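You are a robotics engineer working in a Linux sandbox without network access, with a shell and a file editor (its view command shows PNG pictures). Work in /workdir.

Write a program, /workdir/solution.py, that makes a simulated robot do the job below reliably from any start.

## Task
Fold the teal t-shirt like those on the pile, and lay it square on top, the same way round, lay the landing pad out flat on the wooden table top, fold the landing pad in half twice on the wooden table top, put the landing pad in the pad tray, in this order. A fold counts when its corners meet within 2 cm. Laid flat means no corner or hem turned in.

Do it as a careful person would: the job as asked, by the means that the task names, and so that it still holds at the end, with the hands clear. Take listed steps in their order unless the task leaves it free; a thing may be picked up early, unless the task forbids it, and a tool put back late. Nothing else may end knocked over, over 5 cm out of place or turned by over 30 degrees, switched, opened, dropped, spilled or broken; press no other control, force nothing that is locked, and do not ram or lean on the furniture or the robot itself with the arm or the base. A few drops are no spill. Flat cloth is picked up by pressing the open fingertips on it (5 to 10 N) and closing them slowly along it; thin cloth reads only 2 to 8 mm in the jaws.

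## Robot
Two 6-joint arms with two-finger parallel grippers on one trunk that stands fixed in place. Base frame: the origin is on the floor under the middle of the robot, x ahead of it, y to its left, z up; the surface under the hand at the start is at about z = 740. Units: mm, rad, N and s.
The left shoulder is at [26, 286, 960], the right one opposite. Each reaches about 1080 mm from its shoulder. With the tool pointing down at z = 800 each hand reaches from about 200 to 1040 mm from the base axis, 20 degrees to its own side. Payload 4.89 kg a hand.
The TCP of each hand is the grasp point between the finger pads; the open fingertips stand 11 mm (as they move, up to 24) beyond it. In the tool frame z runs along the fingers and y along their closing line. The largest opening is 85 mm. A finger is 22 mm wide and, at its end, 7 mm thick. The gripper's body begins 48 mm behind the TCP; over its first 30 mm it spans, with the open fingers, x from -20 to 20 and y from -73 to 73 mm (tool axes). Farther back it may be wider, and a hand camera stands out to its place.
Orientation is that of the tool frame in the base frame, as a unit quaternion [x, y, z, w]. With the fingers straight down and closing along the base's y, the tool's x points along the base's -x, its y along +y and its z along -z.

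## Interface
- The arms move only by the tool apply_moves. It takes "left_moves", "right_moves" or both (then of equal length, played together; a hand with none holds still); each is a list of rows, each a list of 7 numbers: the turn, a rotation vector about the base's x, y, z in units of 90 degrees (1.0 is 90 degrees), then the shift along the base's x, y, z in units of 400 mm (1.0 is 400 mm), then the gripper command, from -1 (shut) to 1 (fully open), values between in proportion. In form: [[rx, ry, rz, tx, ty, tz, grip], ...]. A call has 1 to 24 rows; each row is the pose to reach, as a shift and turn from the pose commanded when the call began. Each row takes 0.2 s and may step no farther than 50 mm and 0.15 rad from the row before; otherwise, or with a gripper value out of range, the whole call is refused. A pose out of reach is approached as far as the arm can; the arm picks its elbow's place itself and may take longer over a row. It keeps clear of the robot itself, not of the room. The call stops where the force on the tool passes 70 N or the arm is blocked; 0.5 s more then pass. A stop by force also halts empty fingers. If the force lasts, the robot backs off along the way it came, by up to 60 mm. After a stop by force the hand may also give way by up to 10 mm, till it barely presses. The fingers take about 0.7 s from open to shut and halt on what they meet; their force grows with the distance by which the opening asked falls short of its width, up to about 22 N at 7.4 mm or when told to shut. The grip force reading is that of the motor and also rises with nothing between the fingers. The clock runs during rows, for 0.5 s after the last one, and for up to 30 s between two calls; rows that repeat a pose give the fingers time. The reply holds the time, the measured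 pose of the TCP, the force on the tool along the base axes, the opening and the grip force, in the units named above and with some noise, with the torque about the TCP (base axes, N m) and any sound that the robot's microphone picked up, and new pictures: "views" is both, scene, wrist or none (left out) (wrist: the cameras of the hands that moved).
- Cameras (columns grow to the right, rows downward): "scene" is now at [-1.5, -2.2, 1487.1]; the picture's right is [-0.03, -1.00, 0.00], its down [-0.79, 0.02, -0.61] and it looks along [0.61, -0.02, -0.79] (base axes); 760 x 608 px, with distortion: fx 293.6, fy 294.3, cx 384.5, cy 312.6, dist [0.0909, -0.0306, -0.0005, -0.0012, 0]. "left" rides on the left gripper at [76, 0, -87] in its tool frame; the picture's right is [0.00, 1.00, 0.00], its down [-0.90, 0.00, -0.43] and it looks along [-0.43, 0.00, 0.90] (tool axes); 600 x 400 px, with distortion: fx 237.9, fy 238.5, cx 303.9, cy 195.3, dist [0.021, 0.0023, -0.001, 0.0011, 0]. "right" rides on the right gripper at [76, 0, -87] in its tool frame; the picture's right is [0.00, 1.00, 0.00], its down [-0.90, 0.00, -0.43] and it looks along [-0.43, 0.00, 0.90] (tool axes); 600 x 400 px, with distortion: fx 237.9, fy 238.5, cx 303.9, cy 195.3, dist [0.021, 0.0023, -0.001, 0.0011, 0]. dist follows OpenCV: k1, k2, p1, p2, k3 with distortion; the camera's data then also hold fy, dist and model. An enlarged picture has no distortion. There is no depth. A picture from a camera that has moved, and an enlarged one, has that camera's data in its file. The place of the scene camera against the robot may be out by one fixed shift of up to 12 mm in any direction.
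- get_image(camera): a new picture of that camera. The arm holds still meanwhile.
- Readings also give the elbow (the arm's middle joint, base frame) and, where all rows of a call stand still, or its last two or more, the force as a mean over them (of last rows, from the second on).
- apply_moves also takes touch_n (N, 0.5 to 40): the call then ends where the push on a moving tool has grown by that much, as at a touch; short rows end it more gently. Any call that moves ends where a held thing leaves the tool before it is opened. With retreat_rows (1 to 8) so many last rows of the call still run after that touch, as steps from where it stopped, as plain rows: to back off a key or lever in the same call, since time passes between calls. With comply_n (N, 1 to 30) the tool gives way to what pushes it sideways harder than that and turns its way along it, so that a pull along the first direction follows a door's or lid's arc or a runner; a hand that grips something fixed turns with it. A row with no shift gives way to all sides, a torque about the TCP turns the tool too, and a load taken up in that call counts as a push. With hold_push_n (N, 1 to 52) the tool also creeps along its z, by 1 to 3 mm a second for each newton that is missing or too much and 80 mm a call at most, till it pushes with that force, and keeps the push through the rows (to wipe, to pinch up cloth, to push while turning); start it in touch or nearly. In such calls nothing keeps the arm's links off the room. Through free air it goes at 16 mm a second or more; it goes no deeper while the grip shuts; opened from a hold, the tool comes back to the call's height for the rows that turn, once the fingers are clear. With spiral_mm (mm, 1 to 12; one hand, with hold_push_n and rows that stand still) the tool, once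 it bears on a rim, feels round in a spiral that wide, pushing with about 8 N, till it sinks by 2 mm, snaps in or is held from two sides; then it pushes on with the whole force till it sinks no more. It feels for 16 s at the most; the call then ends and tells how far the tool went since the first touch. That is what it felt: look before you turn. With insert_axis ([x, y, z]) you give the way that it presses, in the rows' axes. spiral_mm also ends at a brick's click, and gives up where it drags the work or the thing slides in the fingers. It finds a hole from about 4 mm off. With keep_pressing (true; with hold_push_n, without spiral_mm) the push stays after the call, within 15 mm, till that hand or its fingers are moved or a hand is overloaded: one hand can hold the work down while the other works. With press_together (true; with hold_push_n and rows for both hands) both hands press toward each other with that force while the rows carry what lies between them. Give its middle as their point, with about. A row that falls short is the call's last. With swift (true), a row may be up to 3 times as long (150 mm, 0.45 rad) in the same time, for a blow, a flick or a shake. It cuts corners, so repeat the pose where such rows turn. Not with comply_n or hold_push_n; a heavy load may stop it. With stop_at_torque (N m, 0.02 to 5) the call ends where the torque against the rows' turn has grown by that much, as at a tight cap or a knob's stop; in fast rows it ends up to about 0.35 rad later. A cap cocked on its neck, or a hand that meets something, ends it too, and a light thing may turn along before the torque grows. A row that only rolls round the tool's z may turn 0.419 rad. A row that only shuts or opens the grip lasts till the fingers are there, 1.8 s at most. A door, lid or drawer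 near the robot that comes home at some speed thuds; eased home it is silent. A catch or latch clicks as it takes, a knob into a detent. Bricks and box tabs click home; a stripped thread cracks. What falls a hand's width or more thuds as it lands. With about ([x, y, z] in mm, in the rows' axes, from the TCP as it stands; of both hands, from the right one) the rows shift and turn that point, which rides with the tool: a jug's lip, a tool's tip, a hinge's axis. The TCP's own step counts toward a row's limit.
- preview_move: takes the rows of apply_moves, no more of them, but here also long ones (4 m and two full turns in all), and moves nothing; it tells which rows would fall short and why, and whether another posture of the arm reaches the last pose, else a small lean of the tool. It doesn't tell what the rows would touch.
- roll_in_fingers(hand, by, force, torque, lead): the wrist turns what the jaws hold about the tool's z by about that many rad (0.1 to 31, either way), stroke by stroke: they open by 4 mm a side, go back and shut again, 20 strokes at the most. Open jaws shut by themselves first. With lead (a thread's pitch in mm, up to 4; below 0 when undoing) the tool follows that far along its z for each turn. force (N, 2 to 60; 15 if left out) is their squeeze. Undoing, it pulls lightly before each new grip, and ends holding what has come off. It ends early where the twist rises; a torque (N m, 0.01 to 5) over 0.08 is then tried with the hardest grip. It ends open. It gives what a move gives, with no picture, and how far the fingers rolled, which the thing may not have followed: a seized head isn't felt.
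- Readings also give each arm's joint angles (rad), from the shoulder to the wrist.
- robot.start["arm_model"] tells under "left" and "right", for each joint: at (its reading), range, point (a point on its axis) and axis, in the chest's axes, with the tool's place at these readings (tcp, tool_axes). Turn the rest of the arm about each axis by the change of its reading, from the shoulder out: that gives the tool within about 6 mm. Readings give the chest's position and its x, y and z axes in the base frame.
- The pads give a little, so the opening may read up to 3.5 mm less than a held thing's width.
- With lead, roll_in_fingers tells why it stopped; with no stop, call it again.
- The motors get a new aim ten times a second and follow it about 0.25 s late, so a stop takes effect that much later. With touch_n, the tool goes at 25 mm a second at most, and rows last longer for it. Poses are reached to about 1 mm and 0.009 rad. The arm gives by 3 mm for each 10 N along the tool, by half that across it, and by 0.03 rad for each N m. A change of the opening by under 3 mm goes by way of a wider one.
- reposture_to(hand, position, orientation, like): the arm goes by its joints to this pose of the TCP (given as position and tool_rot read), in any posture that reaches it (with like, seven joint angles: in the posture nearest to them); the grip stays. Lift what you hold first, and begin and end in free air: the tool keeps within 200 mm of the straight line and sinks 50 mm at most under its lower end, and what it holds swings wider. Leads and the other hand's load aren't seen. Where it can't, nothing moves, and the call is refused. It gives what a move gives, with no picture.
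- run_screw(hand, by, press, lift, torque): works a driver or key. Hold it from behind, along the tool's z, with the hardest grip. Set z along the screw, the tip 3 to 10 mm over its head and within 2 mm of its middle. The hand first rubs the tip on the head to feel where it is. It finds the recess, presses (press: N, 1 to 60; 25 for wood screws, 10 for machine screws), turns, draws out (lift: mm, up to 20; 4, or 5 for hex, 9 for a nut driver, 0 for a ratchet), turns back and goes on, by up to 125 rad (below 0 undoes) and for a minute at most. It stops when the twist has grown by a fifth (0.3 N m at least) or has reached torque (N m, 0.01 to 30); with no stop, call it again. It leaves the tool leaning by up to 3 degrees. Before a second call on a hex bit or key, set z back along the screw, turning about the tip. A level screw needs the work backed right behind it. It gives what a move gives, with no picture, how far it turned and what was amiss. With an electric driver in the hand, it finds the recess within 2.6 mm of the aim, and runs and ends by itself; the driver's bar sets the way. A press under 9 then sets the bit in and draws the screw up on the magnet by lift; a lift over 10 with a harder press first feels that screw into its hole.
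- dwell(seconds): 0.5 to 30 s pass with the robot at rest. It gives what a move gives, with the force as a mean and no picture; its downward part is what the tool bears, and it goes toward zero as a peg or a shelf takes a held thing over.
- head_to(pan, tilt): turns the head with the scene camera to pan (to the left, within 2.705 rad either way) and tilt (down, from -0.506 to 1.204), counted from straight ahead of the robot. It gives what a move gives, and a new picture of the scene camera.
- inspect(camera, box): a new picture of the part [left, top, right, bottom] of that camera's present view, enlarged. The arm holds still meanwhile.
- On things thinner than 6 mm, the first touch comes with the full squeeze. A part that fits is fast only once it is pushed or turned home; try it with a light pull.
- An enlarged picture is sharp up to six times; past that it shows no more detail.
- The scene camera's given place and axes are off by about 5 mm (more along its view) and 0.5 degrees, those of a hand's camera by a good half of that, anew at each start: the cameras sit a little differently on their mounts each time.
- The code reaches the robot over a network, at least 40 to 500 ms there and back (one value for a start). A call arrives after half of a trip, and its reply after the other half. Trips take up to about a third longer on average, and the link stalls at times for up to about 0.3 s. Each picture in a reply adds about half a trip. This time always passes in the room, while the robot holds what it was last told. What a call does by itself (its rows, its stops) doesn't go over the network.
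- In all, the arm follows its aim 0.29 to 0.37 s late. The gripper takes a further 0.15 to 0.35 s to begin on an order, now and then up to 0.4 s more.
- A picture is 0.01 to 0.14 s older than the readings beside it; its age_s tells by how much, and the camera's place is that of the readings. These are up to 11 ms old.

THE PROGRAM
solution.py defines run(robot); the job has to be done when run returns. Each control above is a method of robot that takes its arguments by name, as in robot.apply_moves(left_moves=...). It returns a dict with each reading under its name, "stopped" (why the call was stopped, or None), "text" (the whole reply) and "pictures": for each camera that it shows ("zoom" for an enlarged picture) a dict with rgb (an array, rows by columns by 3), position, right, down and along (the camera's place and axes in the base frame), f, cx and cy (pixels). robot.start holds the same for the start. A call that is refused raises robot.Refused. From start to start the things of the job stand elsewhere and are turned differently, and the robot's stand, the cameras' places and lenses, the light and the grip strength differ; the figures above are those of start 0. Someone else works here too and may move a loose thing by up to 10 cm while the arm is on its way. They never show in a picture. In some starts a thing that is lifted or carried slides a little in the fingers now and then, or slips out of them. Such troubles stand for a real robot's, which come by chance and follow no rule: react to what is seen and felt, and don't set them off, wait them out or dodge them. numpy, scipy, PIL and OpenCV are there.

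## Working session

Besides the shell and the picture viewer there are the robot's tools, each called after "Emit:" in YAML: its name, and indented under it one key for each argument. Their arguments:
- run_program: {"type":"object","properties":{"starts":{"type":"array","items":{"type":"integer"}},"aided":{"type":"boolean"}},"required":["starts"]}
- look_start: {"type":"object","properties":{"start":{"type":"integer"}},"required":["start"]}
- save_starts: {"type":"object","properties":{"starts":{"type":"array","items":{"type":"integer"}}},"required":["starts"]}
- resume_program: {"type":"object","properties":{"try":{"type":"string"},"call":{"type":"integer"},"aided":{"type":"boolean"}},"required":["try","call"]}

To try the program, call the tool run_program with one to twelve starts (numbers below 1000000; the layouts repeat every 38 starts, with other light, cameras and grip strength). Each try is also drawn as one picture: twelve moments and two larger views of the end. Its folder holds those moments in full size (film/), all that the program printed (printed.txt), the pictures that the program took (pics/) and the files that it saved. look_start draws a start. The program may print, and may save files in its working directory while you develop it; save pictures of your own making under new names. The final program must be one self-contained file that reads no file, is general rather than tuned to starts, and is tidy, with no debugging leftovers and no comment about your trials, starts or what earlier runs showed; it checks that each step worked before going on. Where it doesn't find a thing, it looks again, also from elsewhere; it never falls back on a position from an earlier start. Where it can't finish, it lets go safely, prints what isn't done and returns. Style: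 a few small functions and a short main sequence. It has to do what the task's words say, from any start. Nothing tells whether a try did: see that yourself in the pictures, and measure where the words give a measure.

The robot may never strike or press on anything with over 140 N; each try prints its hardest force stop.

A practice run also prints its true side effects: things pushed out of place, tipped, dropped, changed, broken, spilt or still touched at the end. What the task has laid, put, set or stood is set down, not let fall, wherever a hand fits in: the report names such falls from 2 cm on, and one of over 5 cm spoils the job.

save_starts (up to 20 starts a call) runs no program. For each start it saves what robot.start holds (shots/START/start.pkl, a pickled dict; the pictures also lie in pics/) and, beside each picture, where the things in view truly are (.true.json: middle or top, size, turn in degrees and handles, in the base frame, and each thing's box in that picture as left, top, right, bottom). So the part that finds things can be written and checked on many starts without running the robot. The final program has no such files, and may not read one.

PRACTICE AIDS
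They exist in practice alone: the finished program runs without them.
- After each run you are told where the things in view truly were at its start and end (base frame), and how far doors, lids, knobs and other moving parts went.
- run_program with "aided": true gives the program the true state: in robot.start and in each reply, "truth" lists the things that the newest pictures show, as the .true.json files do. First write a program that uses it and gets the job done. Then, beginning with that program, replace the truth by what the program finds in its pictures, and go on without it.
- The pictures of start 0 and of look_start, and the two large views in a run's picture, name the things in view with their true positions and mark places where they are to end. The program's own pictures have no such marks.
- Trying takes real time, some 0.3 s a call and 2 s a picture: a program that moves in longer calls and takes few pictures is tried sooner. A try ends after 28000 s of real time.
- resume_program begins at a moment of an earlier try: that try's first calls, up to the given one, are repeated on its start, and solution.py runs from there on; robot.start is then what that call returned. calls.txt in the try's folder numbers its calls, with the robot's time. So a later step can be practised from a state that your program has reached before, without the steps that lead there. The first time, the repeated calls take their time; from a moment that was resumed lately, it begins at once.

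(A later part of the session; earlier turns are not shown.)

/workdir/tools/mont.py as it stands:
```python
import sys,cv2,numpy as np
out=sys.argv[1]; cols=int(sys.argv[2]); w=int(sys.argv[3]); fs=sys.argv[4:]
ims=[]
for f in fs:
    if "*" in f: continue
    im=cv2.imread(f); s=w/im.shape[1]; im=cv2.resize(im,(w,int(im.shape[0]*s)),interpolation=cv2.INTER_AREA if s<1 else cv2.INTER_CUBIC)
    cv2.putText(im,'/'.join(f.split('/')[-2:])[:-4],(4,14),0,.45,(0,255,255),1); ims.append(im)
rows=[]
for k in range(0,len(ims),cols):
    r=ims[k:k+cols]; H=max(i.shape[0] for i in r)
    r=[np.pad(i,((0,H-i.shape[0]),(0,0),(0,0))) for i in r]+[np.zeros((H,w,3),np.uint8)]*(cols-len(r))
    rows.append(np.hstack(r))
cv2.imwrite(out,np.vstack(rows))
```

View /workdir/my/m.png

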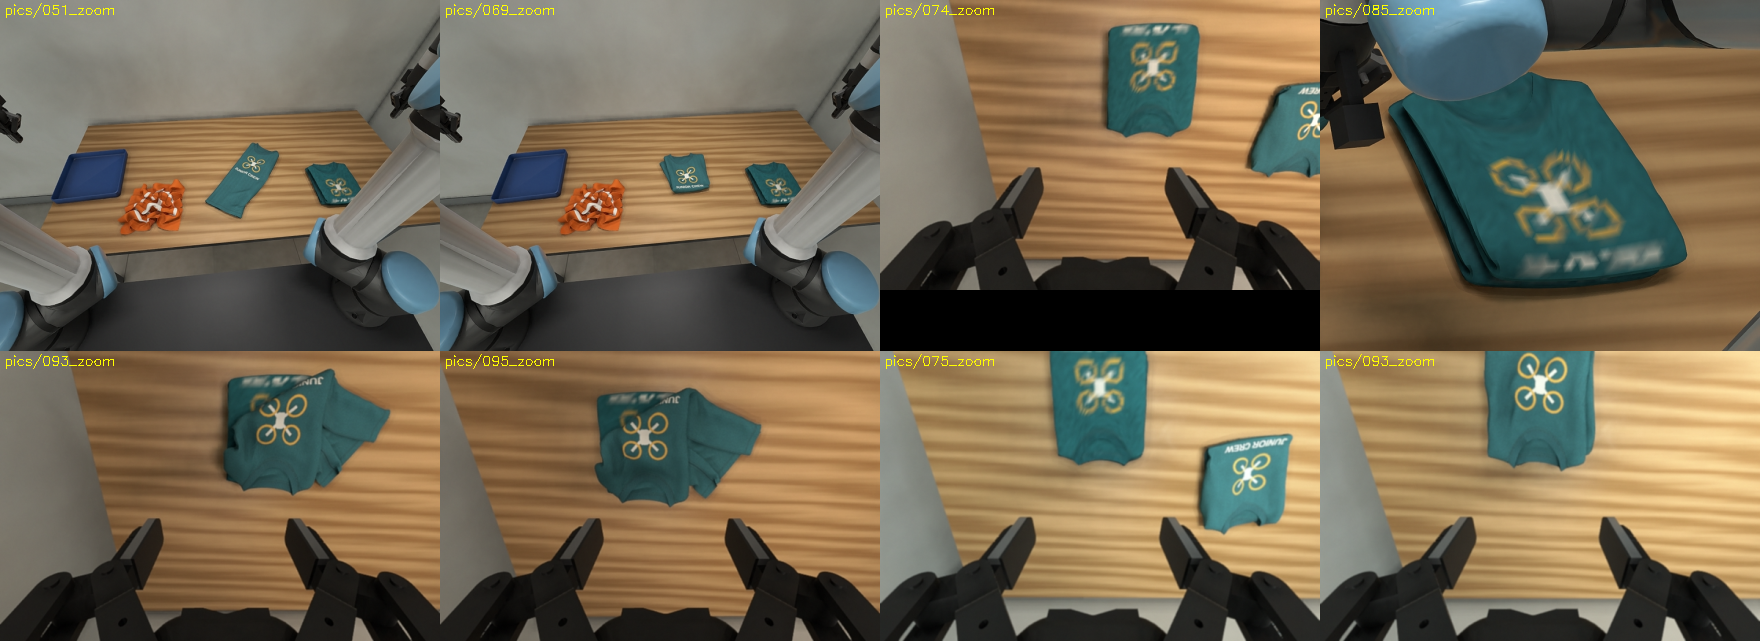

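View /workdir/my/m2.png

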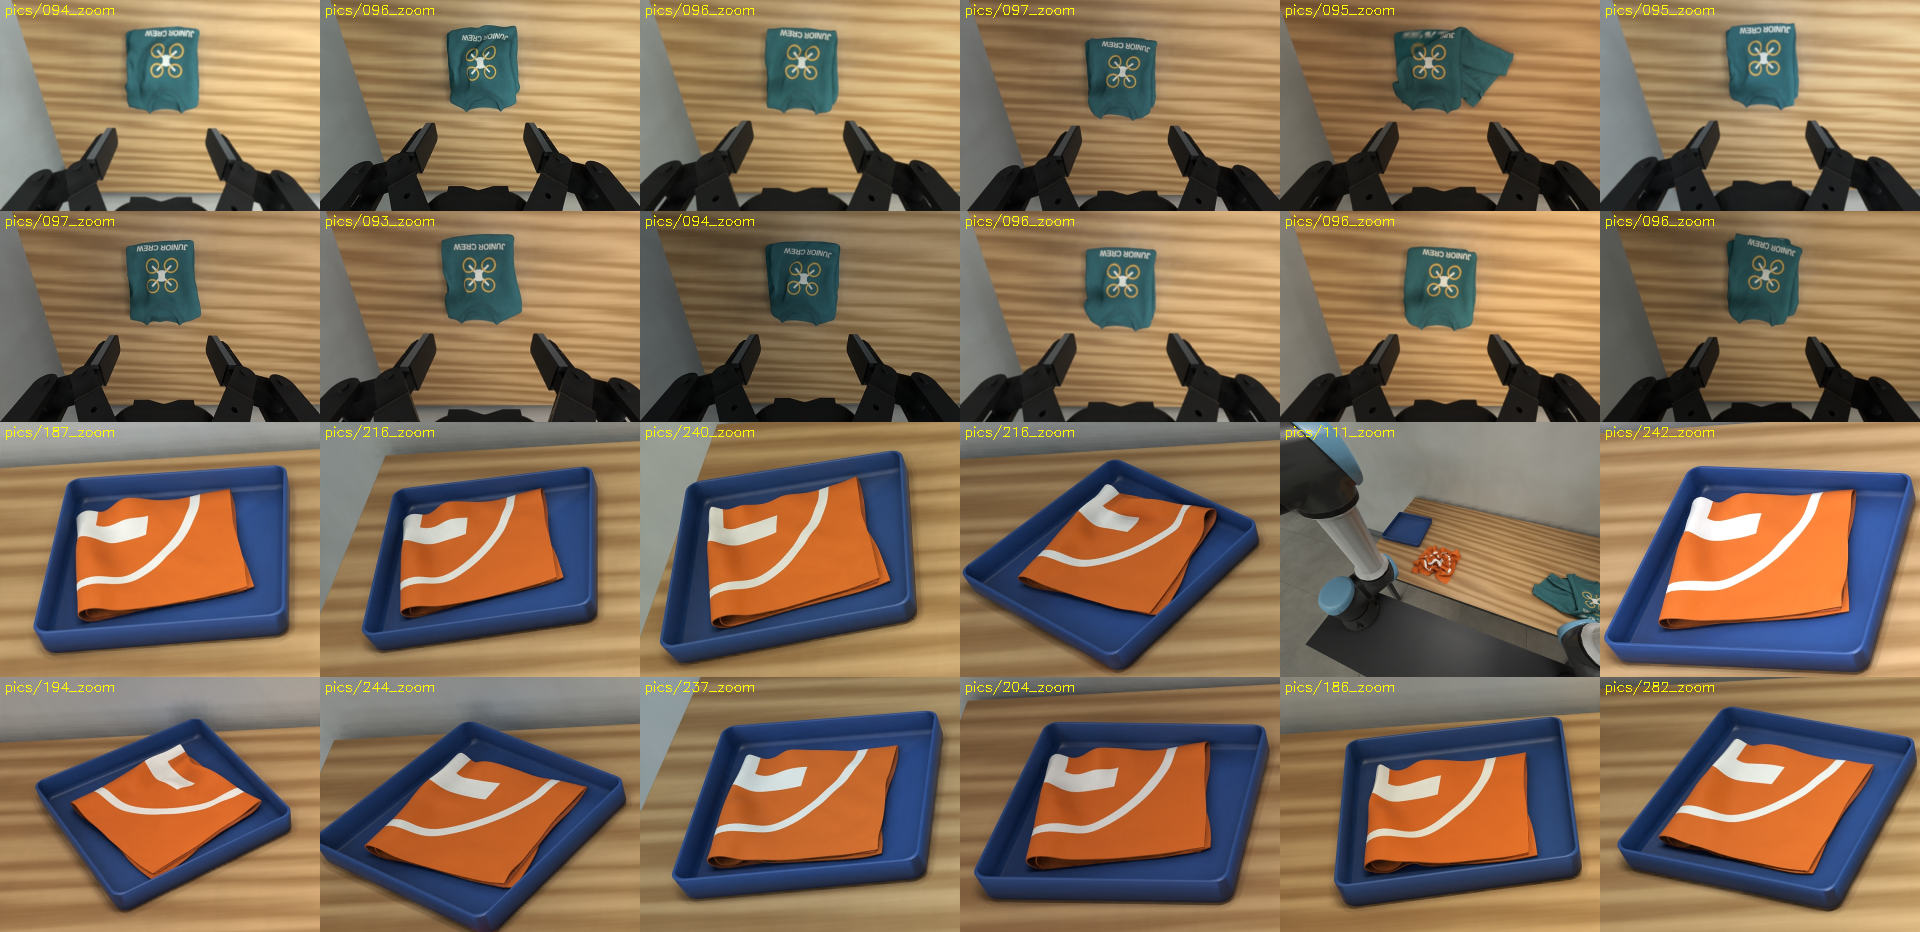

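```bash
cd /workdir; for s in 1091 1087; do awk '{printf "%s:%s%s ", $1,$2,substr($4,1,1)}' runs/089_start$s/calls.txt | tr ' ' '\n' | sed -n 52,80p | tr '\n' ' '; echo; done; python3 tools/mont.py my/m.png 4 460 $(for s in 089_start1091 080_start189 089_start1087 089_start1093; do ls runs/$s/pics/*_zoom.png | sed -n '27p;30p'; done)
```

```text
52:102.8a 53:108.5a 54:108.8i 55:109.3i 56:110.0i 57:110.6i 58:112.7a 59:113.0i 60:114.7a 61:115.0i 62:118.2a 63:118.5i 64:120.2a 65:122.7a 66:124.2a 67:127.5a 68:127.7i 69:133.4a 70:135.1a 71:136.7a 72:139.0a 73:140.8a 74:141.0i 75:143.1a 76:143.3i 77:145.6a 78:145.9i 79:148.7a 80:149.0i 
52:91.9a 53:93.1a 54:98.6a 55:100.0a 56:100.0i 57:100.3i 58:100.5i 59:100.9i 60:102.5a 61:102.6i 62:103.7a 63:103.9i 64:106.9a 65:107.0i 66:108.4a 67:110.6a 68:111.8a 69:115.5a 70:115.5i 71:120.4a 72:121.6a 73:122.9a 74:124.9a 75:126.4a 76:126.5i 77:127.8a 78:127.9i 79:130.0a 80:130.0i 
```

View /workdir/my/m.png

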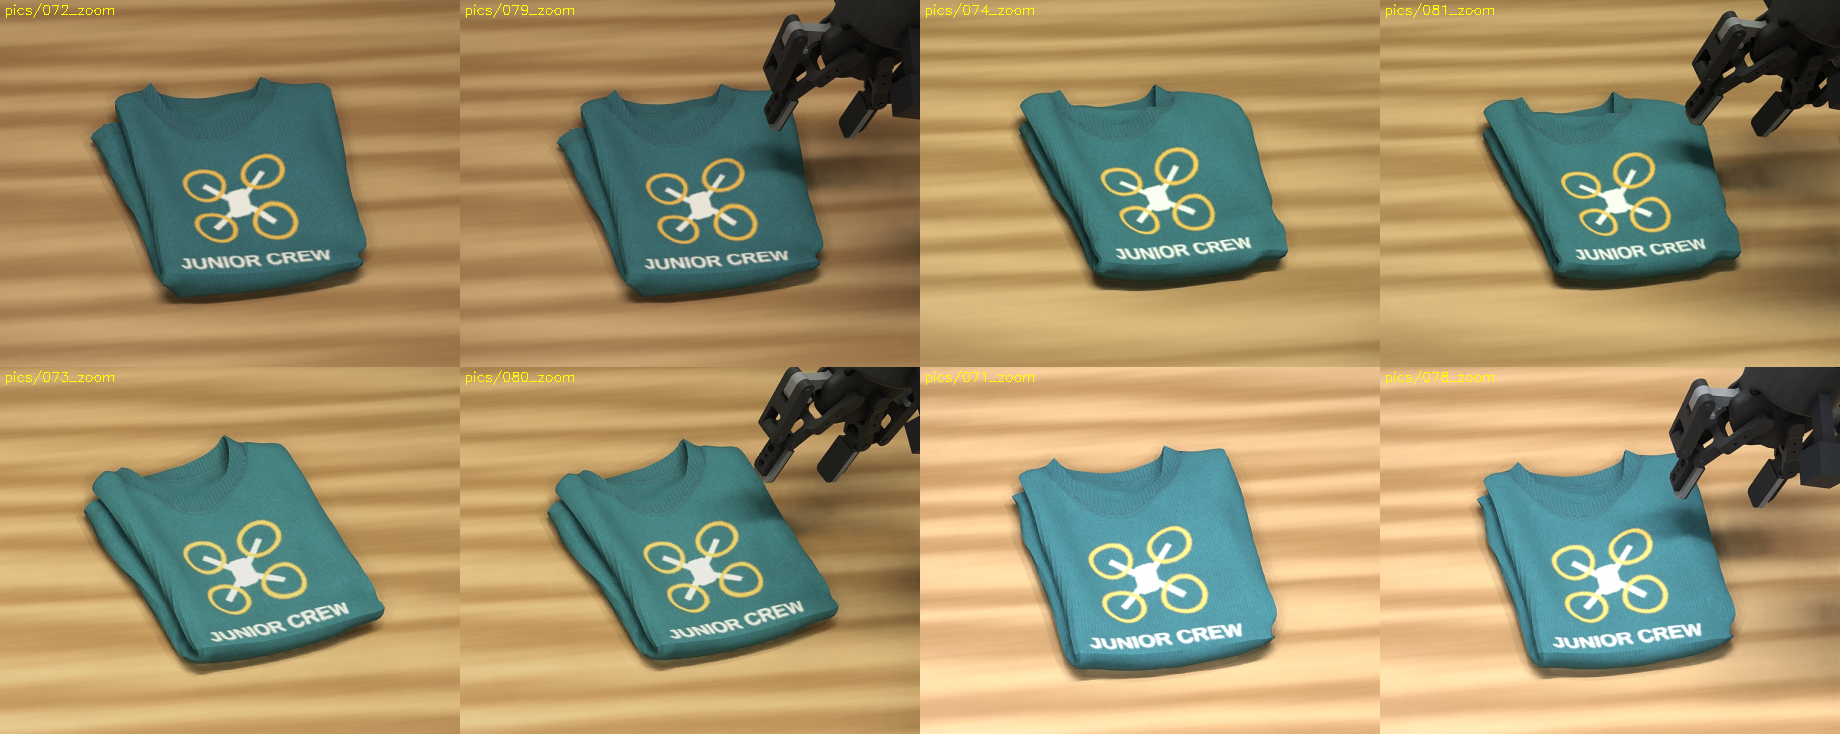

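```bash
cd /workdir; cmp solution.py old/solution089.py && echo same; wc solution.py; ls src; cat src/40_shirt.py
```

```text
same
  985  6156 48128 solution.py
00_head.py
10_arms.py
20_eye.py
30_cloth.py
40_shirt.py
50_flat.py
60_fold.py
70_job.py
# ---------------------------------------------------------------- the t-shirt

def survey(bench):
    bench.eye.calibrate()
    bench.arms.park()
    wood = bench.eye.look().outlines(["wood"], 0)
    require(wood, "the table is nowhere to be seen")
    bench.table = hull(np.vstack(wood))
    bench.find("tray", TRAY_RIM - 10)
    bench.find("pad", 2)
    bench.find("t-shirt", 3)
    return find_pile(bench, PILE_TOP - 8)


def find_pile(bench, height):
    """The frame of what tops the pile, as the right hand's camera sees it from above."""
    def seen_from(place):
        bench.arms.go({"right": pose(place + (25, 0), 290, 0, (0.1, 0), 85)})
        patches = bench.eye.from_hand("right").outlines(COLOURS["t-shirt"], height)
        return [o for o in patches if "t-shirt" not in bench.seen or depth(bench.seen["t-shirt"], o.mean(0)) < -40]
    for place in np.array([(520, -650), (600, -400), (650, -100)]):
        for rough in seen_from(place):
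            for outline in seen_from(rough.mean(0)):
                if depth(outline, rough.mean(0)) > 0:
                    bench.seen["pile"] = outline
                    return Frame.fitted(outline, 0)
    raise Failed("the pile is nowhere to be seen")


def fold_sides(bench, pile):
    """Lifts the shirt by its left fold line and lays it down with both sides underneath."""
    outline = bench.find("t-shirt", 3)
    shirt = Frame.fitted(outline, pile.angle)
    require(shirt.size.min() > 1.7 * pile.size[0], "the shirt does not lie spread out")
    hem = -shirt.size[0] / 2
    line = shirt.edges(outline, hem + 100).mean() + 0.45 * pile.size[1]
    shoulder, hem = shirt.turned(-1).edges(outline, -line)
    bench.take("t-shirt", shirt.at(hem + 16, line), shirt.at(shoulder - 18, line), 4, (-QUARTER, -QUARTER))
    wish = Frame(shirt.at(30, -40), 0.87, (pile.size[1], shoulder - hem))
    laid = bench.lay("t-shirt", wish, SIDES_UNDER)
    bench.arms.let_go(26)
    strip = Frame.fitted(bench.find("t-shirt", 10, laid.centre), laid.angle - QUARTER)
    require(abs(strip.size[1] - pile.size[1]) < 45 and strip.size[0] > 1.7 * pile.size[0], "the shirt's sides are not folded")
    return strip


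def fold_across(bench, strip, pile):
    """Lifts the strip by its middle and lays it beside the pile, the hem under the neck."""
    outline = bench.find("t-shirt", 10, strip.centre)
    strip = Frame.fitted(outline, strip.angle)
    require(strip.size[0] > 1.7 * pile.size[0], "the shirt does not lie at full length")
    left, right = strip.edges(outline, 0)
    bench.take("t-shirt", strip.at(0, left - 20), strip.at(0, right + 20), 8, slack=0)
    laid = bench.lay("t-shirt", Frame(pile.at(0, 340), pile.angle, pile.size), HEM_UNDER)
    bench.arms.let_go(26)
    pack = Frame.fitted(bench.find("t-shirt", 16, laid.centre), laid.angle)
    require(np.abs(pack.size - pile.size).max() < 45, "the shirt is not folded across")
    return pack


def stack(bench, pack):
    """Scoops the shirt's edge up, once more and deeper if the jaws hold too few layers, and draws it onto the pile."""
    outline = bench.find("t-shirt", 16, pack.centre)
    pack = Frame.fitted(outline, pack.angle)
    pile = find_pile(bench, PILE_TOP - 8)
    grips = [{"right": pose(pack.at(0, pack.edges(outline, 0)[1] + inset), 7.5, pack.angle, -0.3 * pack.axes[1], 64)}
             for inset in (9, 19)]
    bench.approach("t-shirt", grips[0])
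    bench.pinch(grips[0], pack.centre)
    if bench.arms.opening("right") < 5:
        bench.arms.go(grips[0], {"right": moved(grips[0]["right"], 45 * UP)}, pace=12)
        bench.pinch(grips[1], pack.centre)
    bench.tow("right", pack.turned(-1), pile.turned(-1), "pile", ONTO_PILE)
    del bench.seen["t-shirt"]
    bench.arms.park()
    top = find_pile(bench, PILE_TOP + 16)
    require(np.linalg.norm(top.centre - pile.centre) < 30 and (top.size < pile.size + 45).all(), "the shirt is not square on the pile")
```

```bash
cd /workdir; ls; ls -d */089* 2>/dev/null | head -20; cat src/30_cloth.py
```

```text
__pycache__
dev
my
old
pics
runs
shots
solution.py
src
start0
tools
runs/089_start1067
runs/089_start1071
runs/089_start1087
runs/089_start1089
runs/089_start1091
runs/089_start1093
runs/089_start1094
runs/089_start1095
runs/089_start1096
runs/089_start1100
runs/089_start1101
runs/089_start1130
# ---------------------------------------------------------------- handling cloth

# Ways to lay hanging cloth down: (u, height, lean along u, opposed lean) of the hands, in the frame that it is to fill
SIDES_UNDER = [(120, 345, 0), (-75, 151, 0), (70, 14, 0.6)]
HEM_UNDER = [(150, 228, 0), (120, 200, 0), (-95, 25, -0.6)]
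SPREAD = [(-220, 460, 0), (-215, 350, 0), (119, 45, 0), (159, 12, 0)]
DOUBLED = [(-150, 210, 0, -0.3), (-85, 160, 0, -0.3), (-10, 85, 0.3, -0.15), (75, 11, 0.6, 0)]
# Ways to draw a pack into its place: (u, v, height) of the hand, counted from where it belongs
ONTO_PILE = [(-110, 0, PILE_TOP + 58), (-22, 0, PILE_TOP + 52), (2, 0, PILE_TOP + 20)]
INTO_TRAY = [(-169, 16, TRAY_RIM + 27), (-67, 9, TRAY_RIM + 8), (0, 0, 12)]
# Turns of the two hands that make their jaws close along u, or across it
ALONG, ACROSS = (-QUARTER, QUARTER), (0, 0)


def abreast(frame, half, u, height, lean=0.0, twist=0.0, turns=ALONG, opening=0.0):
    """Both hands side by side in a frame; they lean apart if they are close."""
    tilt = np.interp(half, (90, 130), (0.2, 0)) * abs(np.sin(turns[0]))
    return {h: pose(frame.at(u, side * half), height, frame.angle + turn,
                    (lean - side * twist, side * tilt) @ frame.axes, opening) for (h, side), turn in zip(SIDE.items(), turns)}


def between(left, right):
    """The frame and the half distance of two hands at these places."""
    return Frame((left + right) / 2, wrap(heading(left - right) - QUARTER)), np.linalg.norm(left - right) / 2


def halving(frame):
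    """Both hands at the line that halves a rectangle."""
    return [abreast(frame.lengthwise(), frame.size.min() / 2 - 20, 0, 0, opening=48)]


class Bench:
    """The robot at its table."""

    def __init__(self, robot):
        self.arms = Arms(robot)
        self.eye = Eye(robot, self.arms)
        self.table, self.seen, self.seen_at, self.pinched = None, {}, {}, []

    def find(self, thing, height, near=None):
        self.seen[thing], self.seen_at[thing] = self.eye.find(thing, height, near), height
        return self.seen[thing]

    def room(self, thing, wish, steps, swivel=0.6):
        """The frame nearest to the wish that is free for a thing and lets the arms run steps(frame)."""
        others = [hull(o) for name, o in self.seen.items() if name != thing]
        arc = round(500 * swivel)
        shifts = itertools.product(range(-300, 301, 30), range(-510, 511, 30), range(-arc, arc + 1, 75))
        for margin, (x, y, turn) in itertools.product((25, 0, -12, -30), sorted(shifts, key=np.linalg.norm)):
            frame = Frame(wish.centre + (x, y), wish.angle + turn / 500, wish.size)
            if (all(depth(self.table, p) > margin and all(depth(o, p) < -10 - margin for o in others) for p in frame.rim())
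                    and all(map(feasible, steps(frame)))):
                return frame
        raise Failed(f"there is no room for the {thing}")

    def approach(self, thing, grips):
        """Brings the hands over their places, and makes sure that the thing is still there."""
        self.arms.go(*({h: moved(p, z * UP) for h, p in grips.items()} for z in (130, 65)))
        self.eye.confirm(self.seen[thing], self.seen_at[thing])

    def pinch(self, grips, toward=None, push=7.5):
        """Presses the open fingers on the cloth and shuts them; a finger on the side `toward` stays in its place."""
        arms = self.arms
        self.pinched = [p[:2] for p in grips.values()]
        arms.go({h: moved(p, rotation(p).apply(shortfall(p[6]) * UP)) for h, p in grips.items()}, pace=25)
        now = arms.laden = {h: arms.at(h) for h in grips}
        shut = {h: moved(p, opening=0) for h, p in now.items()}
        parts = (0, 0, 1, 1)
        if toward is not None:
            parts = (0, 0, 0.3, 0.55, 0.75, 0.85, 0.92, 1)
            for h, p in now.items():
                jaws = unit(p[3] + QUARTER)
                shut[h][:2] += np.sign((toward - p[:2]) @ jaws) * (p[6] / 2 - 1.5) * jaws
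        arms.play([{h: p + part * (shut[h] - p) for h, p in now.items()} for part in parts], hold_push_n=push)
        arms.play([{h: moved(arms.at(h), 1.5 * UP) for h in grips}] * 3)
        require(arms.holding(grips), "a pinch missed the cloth")

    def unpinch(self, opening, height):
        """Sets the fingertips on the table and opens them along it, which takes the pleat out."""
        now = {h: self.arms.at(h) for h in self.arms.laden}
        self.arms.go(*({h: moved(p, (height - shortfall(o) - p[2]) * UP, o) for h, p in now.items()}
                       for o in (0, 0, opening / 2, opening, opening + 10)), pace=8)
        self.arms.let_go(opening + 10)

    def wipe(self, thing, start, end, push=6):
        """Presses shut fingers on the cloth and slides it along the table; a hand with no end bears down where it is."""
        self.approach(thing, start)
        self.arms.go(start, pace=25)
        start, goal = eased(start), eased(start | end)
        for h in start.keys() - end.keys():
            self.arms.play([{h: start[h]}] * 5, hold_push_n=28, keep_pressing=True)
        self.arms.play([{h: start[h] + (goal[h] - start[h]) * part for h in end}
                        for part in np.r_[0, 0, np.linspace(0, 1, 14)]], hold_push_n=push)
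        self.arms.go({h: moved(self.arms.at(h), 50 * UP) for h in end})
        for h in start.keys() - end.keys():
            self.arms.play([{h: moved(self.arms.at(h), z * UP)} for z in (35, 70)])

    def take(self, thing, left, right, height=2, turns=ALONG, slack=15):
        """Pinches cloth at two places, raises it a little and draws it taut."""
        frame, half = between(left, right)
        inward = 22 if turns == ACROSS else 0
        grips = abreast(frame, half, 0, height, turns=turns, opening=48)
        self.approach(thing, grips)
        self.pinch(grips, *((frame.centre, 5.3) if inward else ()))
        for half in half - inward + np.arange(0, slack + 1, 3 if slack < 20 else 6):
            self.arms.go(*[abreast(frame, half, 0, 60, turns=turns)] * 4)
            require(self.arms.holding(HANDS), "the cloth slipped out")
            if self.arms.tension() > 2:
                break

    def lay(self, thing, wish, way, next_steps=halving, swivel=0.6):
        """Lifts what both hands hold till it hangs, and lays it down near the wish, in reach for the next steps."""
        here, half = between(*(self.arms.at(h)[:2] for h in HANDS))
        half -= max(self.arms.tension() - 4, 0) / 1.5
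        turns = [self.arms.at(h)[3] - here.angle for h in HANDS]

        def steps(frame):
            return [abreast(frame, half, *point, turns=turns) for point in way]
        frame = self.room(thing, wish, lambda f: steps(f) + next_steps(f), swivel)
        first, *rest = steps(frame)
        halfway = Frame((3 * here.centre + frame.at(way[0][0])) / 4, (3 * here.angle + frame.angle) / 4)
        self.arms.laden = abreast(frame, half, 0, 0, turns=turns)
        self.arms.go(abreast(halfway, half, 0, way[0][1], turns=turns), *[first] * 5, pace=28)
        require(self.arms.holding(HANDS), "the cloth slipped out")
        self.arms.go(*rest, pace=18 if way[0][1] < 300 else 22)
        self.pinched = [p[:2] for p in rest[-1].values()]
        return frame

    def smooth_out(self, ahead):
        """Undoes the pleats of two pinches: the fingers open on the table while the hands move apart."""
        frame, half = between(*(self.arms.at(h)[:2] for h in HANDS))
        self.arms.go(abreast(frame, half, 0, 2, turns=ACROSS), pace=10)
        self.arms.play([eased(abreast(frame, half + 27 * part, ahead * u, 2 - 4 * part ** 2, turns=ACROSS, opening=54 * part))
                        for part, u in zip((0, 0, 0.2, 0.4, 0.6, 0.8, 1, 1, 1, 1), (0,) * 7 + (7, 14, 21))], hold_push_n=5)
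        self.arms.let_go(54)

    def tow(self, hand, pack, goal, onto, way):
        """Draws the folded cloth that a hand holds from the frame `pack` up into the frame `goal`."""
        held = self.arms.at(hand)

        def at(frame, u, v, height):
            return {hand: pose(frame.at(*pack.local(held[:2]) + (u, v)), height, held[3] + frame.angle - pack.angle)}
        u, v, height = way[0]
        run_up = np.clip(goal.local(pack.centre)[0] + 60, -310, 1.55 * u)
        self.arms.go(at(pack, 3, 0, held[2] + 45), at(goal, run_up, v * run_up / u, height), pace=18)
        require(self.arms.holding([hand]), "the cloth slipped out")
        self.eye.confirm(self.seen[onto], 20)
        self.arms.go(*(at(goal, *point) for point in way), pace=16)
        self.arms.let_go(30)
```

```bash
cd /workdir; cat src/00_head.py src/10_arms.py src/70_job.py
```

```text
"""Folds the t-shirt onto the pile; lays the landing pad out, folds it twice and puts it in its tray.

For a fold, two hands pinch the cloth on the fold line, lift it till it hangs, and lay it down again;
only the pad's second fold is rolled over. The folded things are drawn into their places by one hand.
"""
import itertools

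import cv2
import numpy as np
from scipy import ndimage
from scipy.optimize import least_squares
from scipy.spatial.transform import Rotation as Rot

HANDS = ("left", "right")
SIDE = {"left": 1, "right": -1}
SHOULDER = {hand: np.array([60.0, 420.0 * side, 960.0]) for hand, side in SIDE.items()}
UP = np.array([0.0, 0.0, 1.0])
QUARTER = np.pi / 2
TABLE = 740.0               # height of the table top
TIP = 24.0                  # shut fingertips beyond the TCP
REACH = 803.0               # usable stretch from shoulder to wrist
PAD_SIDE = 380.0
BARE_CORNER = 108.0         # from a corner of the pad to its print
PILE_TOP = 42.0
TRAY_RIM = 35.0
TRAY_FLOOR = 4.0
MEET = 20.0                 # corners this close count as meeting
TOP_SEEMS = (-10.5, 3.0)    # where the top layer's traced corner shows, from the outline's, when the two meet
PATIENCE = 720.0            # seconds after which a failed step is not tried again


class Failed(Exception):
    """A step did not work out."""


def require(condition, otherwise):
    if not condition:
        raise Failed(otherwise)


# ---------------------------------------------------------------- geometry

def unit(angle):
    return np.array([np.cos(angle), np.sin(angle)])


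def heading(v):
    return float(np.arctan2(v[1], v[0]))


def wrap(angle, period=2 * np.pi):
    return (angle + period / 2) % period - period / 2


def area(outline):
    return cv2.contourArea(np.float32(outline))


def hull(outline):
    return cv2.convexHull(np.float32(outline))[:, 0]


def depth(outline, point):
    """How far the point lies inside the outline."""
    return cv2.pointPolygonTest(np.float32(outline), (float(point[0]), float(point[1])), True)


def evenly(outline, step=3.0):
    ring = np.vstack([outline, outline[:1]])
    way = np.r_[0, np.cumsum(np.linalg.norm(np.diff(ring, axis=0), axis=1))]
    return np.stack([np.interp(np.arange(0, way[-1] + 1e-6, step), way, axis) for axis in ring.T], 1)


class Frame:
    """A rectangle on the table: u runs along its angle, v to the left of that."""

    def __init__(self, centre, angle, size=(0, 0)):
        self.centre, self.angle, self.size = np.array(centre, float), angle, np.array(size, float)
        self.axes = np.array([unit(angle), unit(angle + QUARTER)])

    @classmethod
    def fitted(cls, outline, near):
        """The rectangle that follows an outline's sides, with u the direction closest to `near`."""
        chords = (outline - np.roll(outline, 12, 0)) @ [1, 1j]
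        axes = cls((0, 0), near + wrap(np.angle((chords ** 4).sum()) / 4 - near, QUARTER))
        low, high = np.percentile(axes.local(outline), [5, 95], axis=0)
        return cls(axes.at(*(low + high) / 2), axes.angle, high - low)

    def at(self, u, v=0.0):
        return self.centre + (u, v) @ self.axes

    def local(self, points):
        return (points - self.centre) @ self.axes.T

    def turned(self, quarters):
        return Frame(self.centre, self.angle + quarters * QUARTER, np.roll(self.size, quarters))

    def lengthwise(self):
        """The same rectangle with u along its long side, away from the robot."""
        return self.turned(-1 if self.angle > 0 else 1) if self.size[1] > 1.4 * self.size[0] else self

    def edges(self, outline, u):
        """The v of the outline's left and right edge at u."""
        local = self.local(outline)
        off = np.abs(local[:, 0] - u)
        across = local[off < off.min() + 5, 1]
        return np.array([across.max(), across.min()])

    def rim(self):
        return evenly(self.centre + np.array([(1, 1), (-1, 1), (-1, -1), (1, -1)]) * self.size / 2 @ self.axes, 24)


# ---------------------------------------------------------------- arms

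def pose(xy, height, yaw=0.0, lean=(0, 0), opening=0.0):
    """Fingertips at xy and height over the table; the wrist leans toward `lean` (rad)."""
    return np.array([xy[0], xy[1], height, yaw, lean[0], lean[1], opening], float)


def moved(p, by=(0, 0, 0), opening=None):
    return np.r_[p[:3] + by, p[3:6], p[6] if opening is None else opening]


def shortfall(opening):
    """How far open fingertips stay short of shut ones."""
    return 13 * (opening / 85) ** 2.3


def rotation(p):
    return Rot.from_rotvec([-p[5], p[4], 0]) * Rot.from_quat([-np.sin(p[3] / 2), np.cos(p[3] / 2), 0, 0])


def tcp(p):
    return p[:3] + TABLE * UP - rotation(p).apply(TIP * UP)


def arm_shape(hand, p):
    """The arm's stretch, its pan angle and balls (x, y, z, radius) that cover its links."""
    tx, ty, tz = rotation(p).as_matrix().T
    base = SHOULDER[hand]
    tip = p[:3] + TABLE * UP
    wrist = tip - 266 * tz
    span = max(np.hypot(*(wrist - base)[:2]), 135)
    pan = heading(wrist - base) + SIDE[hand] * np.arcsin(134 / span)
    out, left = np.r_[unit(pan), 0], np.r_[unit(pan + np.pi / 2), 0]
    inward = -SIDE[hand] * left
    link = np.cross(tz, left)
    link /= np.linalg.norm(link)
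    knuckle = wrist - 100 * link
    far, high = (knuckle - base) @ out, (knuckle - base)[2]
    stretch = np.hypot(far, high)
    rise = np.arctan2(high, far) + np.arccos(np.clip((stretch ** 2 + 425 ** 2 - 392 ** 2) / (850 * stretch), -1, 1))
    elbow = base + 425 * (np.cos(rise) * out + np.sin(rise) * UP)
    rods = [(base - 120 * UP, base, 70, 3), (base, base + 150 * inward, 90, 3),
            (base + 138 * inward, elbow + 138 * inward, 64, 9), (elbow, elbow + 150 * inward, 98, 3),
            (elbow, knuckle - 127 * inward, 44, 9), (knuckle - 145 * inward, knuckle, 44, 4),
            (knuckle - 20 * link, wrist, 44, 4), (wrist - 20 * tz, tip - 110 * tz, 44, 5),
            (tip - 90 * tz - 42 * ty, tip - 90 * tz + 42 * ty, 26, 3),
            (tip - 115 * tz + 50 * tx, tip - 115 * tz + 80 * tx, 25, 2), (tip - 50 * tz, tip - 12 * tz, 18, 2)]
    balls = [np.c_[np.linspace(a, b, n), np.full(n, r)] for a, b, r, n in rods]
    return stretch, pan, np.vstack(balls)


def reaching(hand, p):
    """The pose, leaned toward the shoulder as far as it takes to reach it; open jaws stay level if they can."""
    home, across = unit(heading(SHOULDER[hand][:2] - p[:2])), unit(p[3])
    if p[6] and abs(home @ across) > 0.55:
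        home = np.sign(home @ across) * across
    p = p.copy()
    for _ in range(40):
        if arm_shape(hand, p)[0] <= REACH:
            break
        p[4:6] += 0.03 * home
    return p


def arm_gap(step):
    a, b = (arm_shape(h, step[h])[2] for h in HANDS)
    return (np.linalg.norm(a[:, None, :3] - b[None, :, :3], axis=2) - a[:, None, 3] - b[None, :, 3]).min()


def eased(step, gap=15):
    """The step, with the wrists leaned so that the arms reach it and keep apart."""
    for lean in np.arange(0, 0.5, 0.04):
        poses = {h: reaching(h, p + pose((0, 0), 0, 0, (0, SIDE[h] * lean))) for h, p in step.items()}
        if len(poses) < 2 or arm_gap(poses) > gap:
            break
    return poses


def straight(start, end, pace):
    """The rows from one step to another."""
    change = {h: end[h] - start[h] for h in start}
    n = int(max(max(np.linalg.norm(d[:3]) / pace, np.linalg.norm(d[3:6]) / 0.11) for d in change.values())) + 1
    return [{h: start[h] + change[h] * (i + 1) / n for h in start} for i in range(n)]


def feasible(step):
    """Whether the two arms can take these poses with little leaning, and with none where the jaws are open to pinch."""
    for hand, p in step.items():
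        spare = 0 if p[6] else 70 + 0.2 * p[2]
        stretch, pan, balls = arm_shape(hand, p)
        cramped = np.linalg.norm(p[:2] - SHOULDER[hand][:2]) < 308 or stretch < 180 + 45 * np.linalg.norm(p[4:6])
        low = (balls[3:-7] @ (0, 0, 1, -1)).min() < TABLE + 30
        if cramped or low or stretch > REACH + spare or abs(p[3] - pan) > 3:
            return False
    return arm_gap({h: reaching(h, p) for h, p in step.items()}) > 15


def parked(hand, aside=0):
    return pose((560 - aside, 580 + aside if hand == "left" else -680 - aside / 2), 300)


class Arms:
    """Moves the hands through poses, each step given as {hand: pose}."""

    def __init__(self, robot):
        self.robot, self.state, self.laden = robot, robot.start, {}
        self.grip = {h: self.opening(h) if self.opening(h) > 18 else 0.0 for h in HANDS}

    def opening(self, hand):
        return self.state[hand + "_opening"]

    def at(self, hand):
        rot = Rot.from_quat(self.state[hand + "_tool_rot"])
        back = -rot.apply(UP)
        lean = back[:2] / np.sinc(np.arccos(min(back[2], 1.0)) / np.pi)
        ahead = (Rot.from_rotvec([lean[1], -lean[0], 0]) * rot).apply([-1, 0, 0])
        tip = np.array(self.state[hand + "_position"]) - TIP * back
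        pan = -SIDE[hand] * self.state[hand + "_joint angles"][0]
        return pose(tip, tip[2] - TABLE, pan + wrap(heading(ahead) - pan), lean, self.grip[hand])

    def play(self, rows, **options):
        moves = {}
        for h in rows[0]:
            now = self.at(h)
            moves[h + "_moves"] = [np.r_[(rotation(r[h]) * rotation(now).inv()).as_rotvec() / (np.pi / 2),
                                         (tcp(r[h]) - tcp(now)) / 400,
                                         np.clip(r[h][6] / 42.5 - 1, -1, 1)].tolist() for r in rows]
        self.state = self.robot.apply_moves(**moves, **options)
        self.grip.update({h: p[6] for h, p in rows[-1].items()})

    def go(self, *steps, pace=42):
        """Runs through the steps at `pace` mm a row, and goes on if cloth slips from a hand."""
        rows = [{h: self.at(h) for h in steps[0]}]
        for step in steps:
            way = straight(rows[-1], eased(step), pace)
            if len(step) == 2 and min(map(arm_gap, way)) < 10:
                way = straight(rows[-1], eased(min(way, key=arm_gap), 30), pace)
                way += straight(way[-1], eased(step), pace)
            rows += way
        del rows[0]
        while rows:
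            self.play(rows[:24])
            misses = [max(np.linalg.norm((self.at(h) - p)[:6] * np.repeat([1, 150], 3)) for h, p in row.items())
                      for row in rows[:24]]
            if "left the tool" in (self.state["stopped"] or ""):
                return self.go(*rows[np.argmin(misses):], pace=pace + 1)
            require(not self.state["stopped"] and misses[-1] < 16, "an arm was held up")
            rows = rows[24:]

    def park(self, aside=0):
        """Takes the hands out of the head camera's view."""
        self.put_down()
        risen = {h: pose(p, max(p[2], 150), p[3]) for h, p in zip(HANDS, map(self.at, HANDS))}
        if any(np.linalg.norm((risen[h] - parked(h, aside))[:3]) > 10 for h in HANDS):
            self.go(risen, {h: parked(h, aside) for h in HANDS})

    def holding(self, hands):
        return all(self.opening(h) > 0.8 for h in hands)

    def tension(self):
        """The pull of what is stretched between the hands."""
        pull = np.subtract(self.state["right_wrist_force"], self.state["left_wrist_force"])
        return pull[:2] @ unit(heading(self.at("left") - self.at("right"))) / 2

    def let_go(self, opening, hands=HANDS):
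        opened = {h: moved(self.at(h), opening=opening) for h in self.laden if h in hands}
        self.laden = {h: self.at(h) for h in self.laden if h not in hands}
        self.play([opened])
        self.go({h: moved(p, -rotation(p).apply(40 * UP)) for h, p in opened.items()}, pace=15)

    def put_down(self):
        """Takes whatever the hands hold back to where it lay, lowers it till they touch, and lets go."""
        if self.laden:
            self.go({h: np.r_[p[:2], self.at(h)[2], p[3:6], 0] for h, p in self.laden.items()})
            now = {h: self.at(h) for h in self.laden}
            self.play(straight(now, {h: moved(p, min(15 - p[2], 0) * UP) for h, p in now.items()}, 20), touch_n=4)
            self.let_go(50)


# ---------------------------------------------------------------- the job

def attempt(tries, step, bench, *known, undo=None):
    """Repeats a step till it works; after a failure the hands set down what they hold, and undo what was begun."""
    for go in range(1, tries + 1):
        try:
            if undo and go > 1:
                attempt(3, undo, bench)
            return step(bench, *known)
        except (Failed, bench.arms.robot.Refused) as why:
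            print(f"{step.__name__}: {why}")
            bench.arms.put_down()
            require(go < tries and bench.arms.state["time_s"] < PATIENCE, why)


def run(robot):
    bench = Bench(robot)
    to_do = ["fold the t-shirt", "lay it on the pile", "lay out and fold the landing pad", "put it in the tray"]
    try:
        pile = attempt(2, survey, bench)
        strip = attempt(3, fold_sides, bench, pile)
        shirt = attempt(3, fold_across, bench, strip, pile)
        to_do.pop(0)
        attempt(3, stack, bench, shirt)
        to_do.pop(0)
        angle = attempt(3, fold_pad, bench, undo=shake_out)
        to_do.pop(0)
        tray = attempt(3, put_in_tray, bench, angle)
        to_do = ["bring the pad's corners together in the tray"]
        require(attempt(2, corner_spread, bench, tray.angle + 1.5 * QUARTER) < MEET, "the pad's corners have come apart")
        print("The job is done.")
    except (Failed, robot.Refused) as why:
        print(f"Gave up, as {why}. Not done: {'; '.join(to_do)}.")
```

```bash
cd /workdir; ls runs/089_start1091 runs/089_start1091/pics | head -80; sed -n 40,90p runs/089_start1091/calls.txt | cut -c1-260; cat runs/089_start1091/printed.txt; cat tools/build.sh; ls dev tools
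```

```text
runs/089_start1091:
calls.txt
film
film.png
pics
printed.txt
solution.py

runs/089_start1091/pics:
000_left.json
000_left.png
000_right.json
000_right.png
000_scene.json
000_scene.png
001_scene.json
001_scene.png
003_zoom.json
003_zoom.png
004_zoom.json
004_zoom.png
007_zoom.json
007_zoom.png
008_zoom.json
008_zoom.png
010_zoom.json
010_zoom.png
011_zoom.json
011_zoom.png
014_zoom.json
014_zoom.png
015_zoom.json
015_zoom.png
016_zoom.json
016_zoom.png
017_zoom.json
017_zoom.png
018_zoom.json
018_zoom.png
019_zoom.json
019_zoom.png
020_zoom.json
020_zoom.png
023_zoom.json
023_zoom.png
025_zoom.json
025_zoom.png
027_zoom.json
027_zoom.png
028_zoom.json
028_zoom.png
032_zoom.json
032_zoom.png
049_zoom.json
049_zoom.png
050_zoom.json
050_zoom.png
051_zoom.json
051_zoom.png
052_zoom.json
052_zoom.png
055_zoom.json
055_zoom.png
069_zoom.json
069_zoom.png
070_zoom.json
070_zoom.png
071_zoom.json
071_zoom.png
072_zoom.json
072_zoom.png
074_zoom.json
074_zoom.png
077_zoom.json
077_zoom.png
079_zoom.json
079_zoom.png
085_zoom.json
085_zoom.png
093_zoom.json
40 72.6 s inspect
41 73.3 s inspect
42 73.9 s inspect
43 80.5 s apply_moves
44 80.8 s inspect
45 82.7 s apply_moves
46 86.4 s apply_moves
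47 87.9 s apply_moves
48 89.8 s apply_moves
49 94.8 s apply_moves
50 99.5 s apply_moves
51 101.2 s apply_moves
52 102.8 s apply_moves
53 108.5 s apply_moves
54 108.8 s inspect
55 109.3 s inspect
56 110.0 s inspect
57 110.6 s inspect
58 112.7 s apply_moves
59 113.0 s inspect
60 114.7 s apply_moves
61 115.0 s inspect
62 118.2 s apply_moves
63 118.5 s inspect
64 120.2 s apply_moves
65 122.7 s apply_moves
66 124.2 s apply_moves
67 127.5 s apply_moves
68 127.7 s inspect
69 133.4 s apply_moves
70 135.1 s apply_moves
71 136.7 s apply_moves
72 139.0 s apply_moves
73 140.8 s apply_moves
74 141.0 s inspect
75 143.1 s apply_moves
76 143.3 s inspect
77 145.6 s apply_moves
78 145.9 s inspect
79 148.7 s apply_moves
80 149.0 s inspect
81 150.8 s head_to
82 151.3 s inspect
83 153.4 s head_to
84 153.8 s inspect
85 157.6 s apply_moves
86 159.2 s head_to
87 159.5 s inspect
88 163.3 s apply_moves
89 163.5 s inspect
90 165.3 s head_to
stack: the shirt is not square on the pile
stack: the t-shirt is nowhere to be seen
stack: the t-shirt is nowhere to be seen
Gave up, as the t-shirt is nowhere to be seen. Not done: lay it on the pile; lay out and fold the landing pad; put it in the tray.
#!/bin/sh
cd /workdir && cat src/*.py "$@" > solution.py && python3 -m py_compile solution.py && wc -l solution.py
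dev:
base.py
dbg.py
e1.py
e10.py
e2.py
e3.py
e4.py
e5.py
e6.py
e7.py
e8.py
e9.py
errs.py
ident.py
once.py
padonly.py
quick.py
real.py
res.py
spy.py
t.py
t0.py
t1.py
v14.py
v16.py
v17.py
v18.py
v19.py
v20.py
v21.py
v22.py
v23.py
v24.py
v25.py
v26.py
v31.py
v36.py
v40.py
v41.py
v42.py
v43.py
v45.py
v46.py
v49.py
v50.py
v51.py
v57.py
v58.py
v59.py
v60.py
x.py
y.py

tools:
best.py
brief.sh
build.sh
cal.py
calchk.py
crop.py
ed.py
errs.py
f1.py
feas.py
fitarm.py
flat.py
grips.py
hang.py
lag2.py
lagpics.py
last.sh
layers.py
lib.py
m.sh
mont.py
pad.sh
pb.sh
plan.py
plan2.py
plan3.py
probe.py
probe2.py
qb.sh
rb.sh
roll.py
room2.py
room3.py
starts.py
starts2.py
steps.sh
sub.py
top.py
toptest.py
tow.py
tow2.py
tow3.py
tow4.py
trace.py
traypos.py
tread.py
tuck.py
vis.py
```

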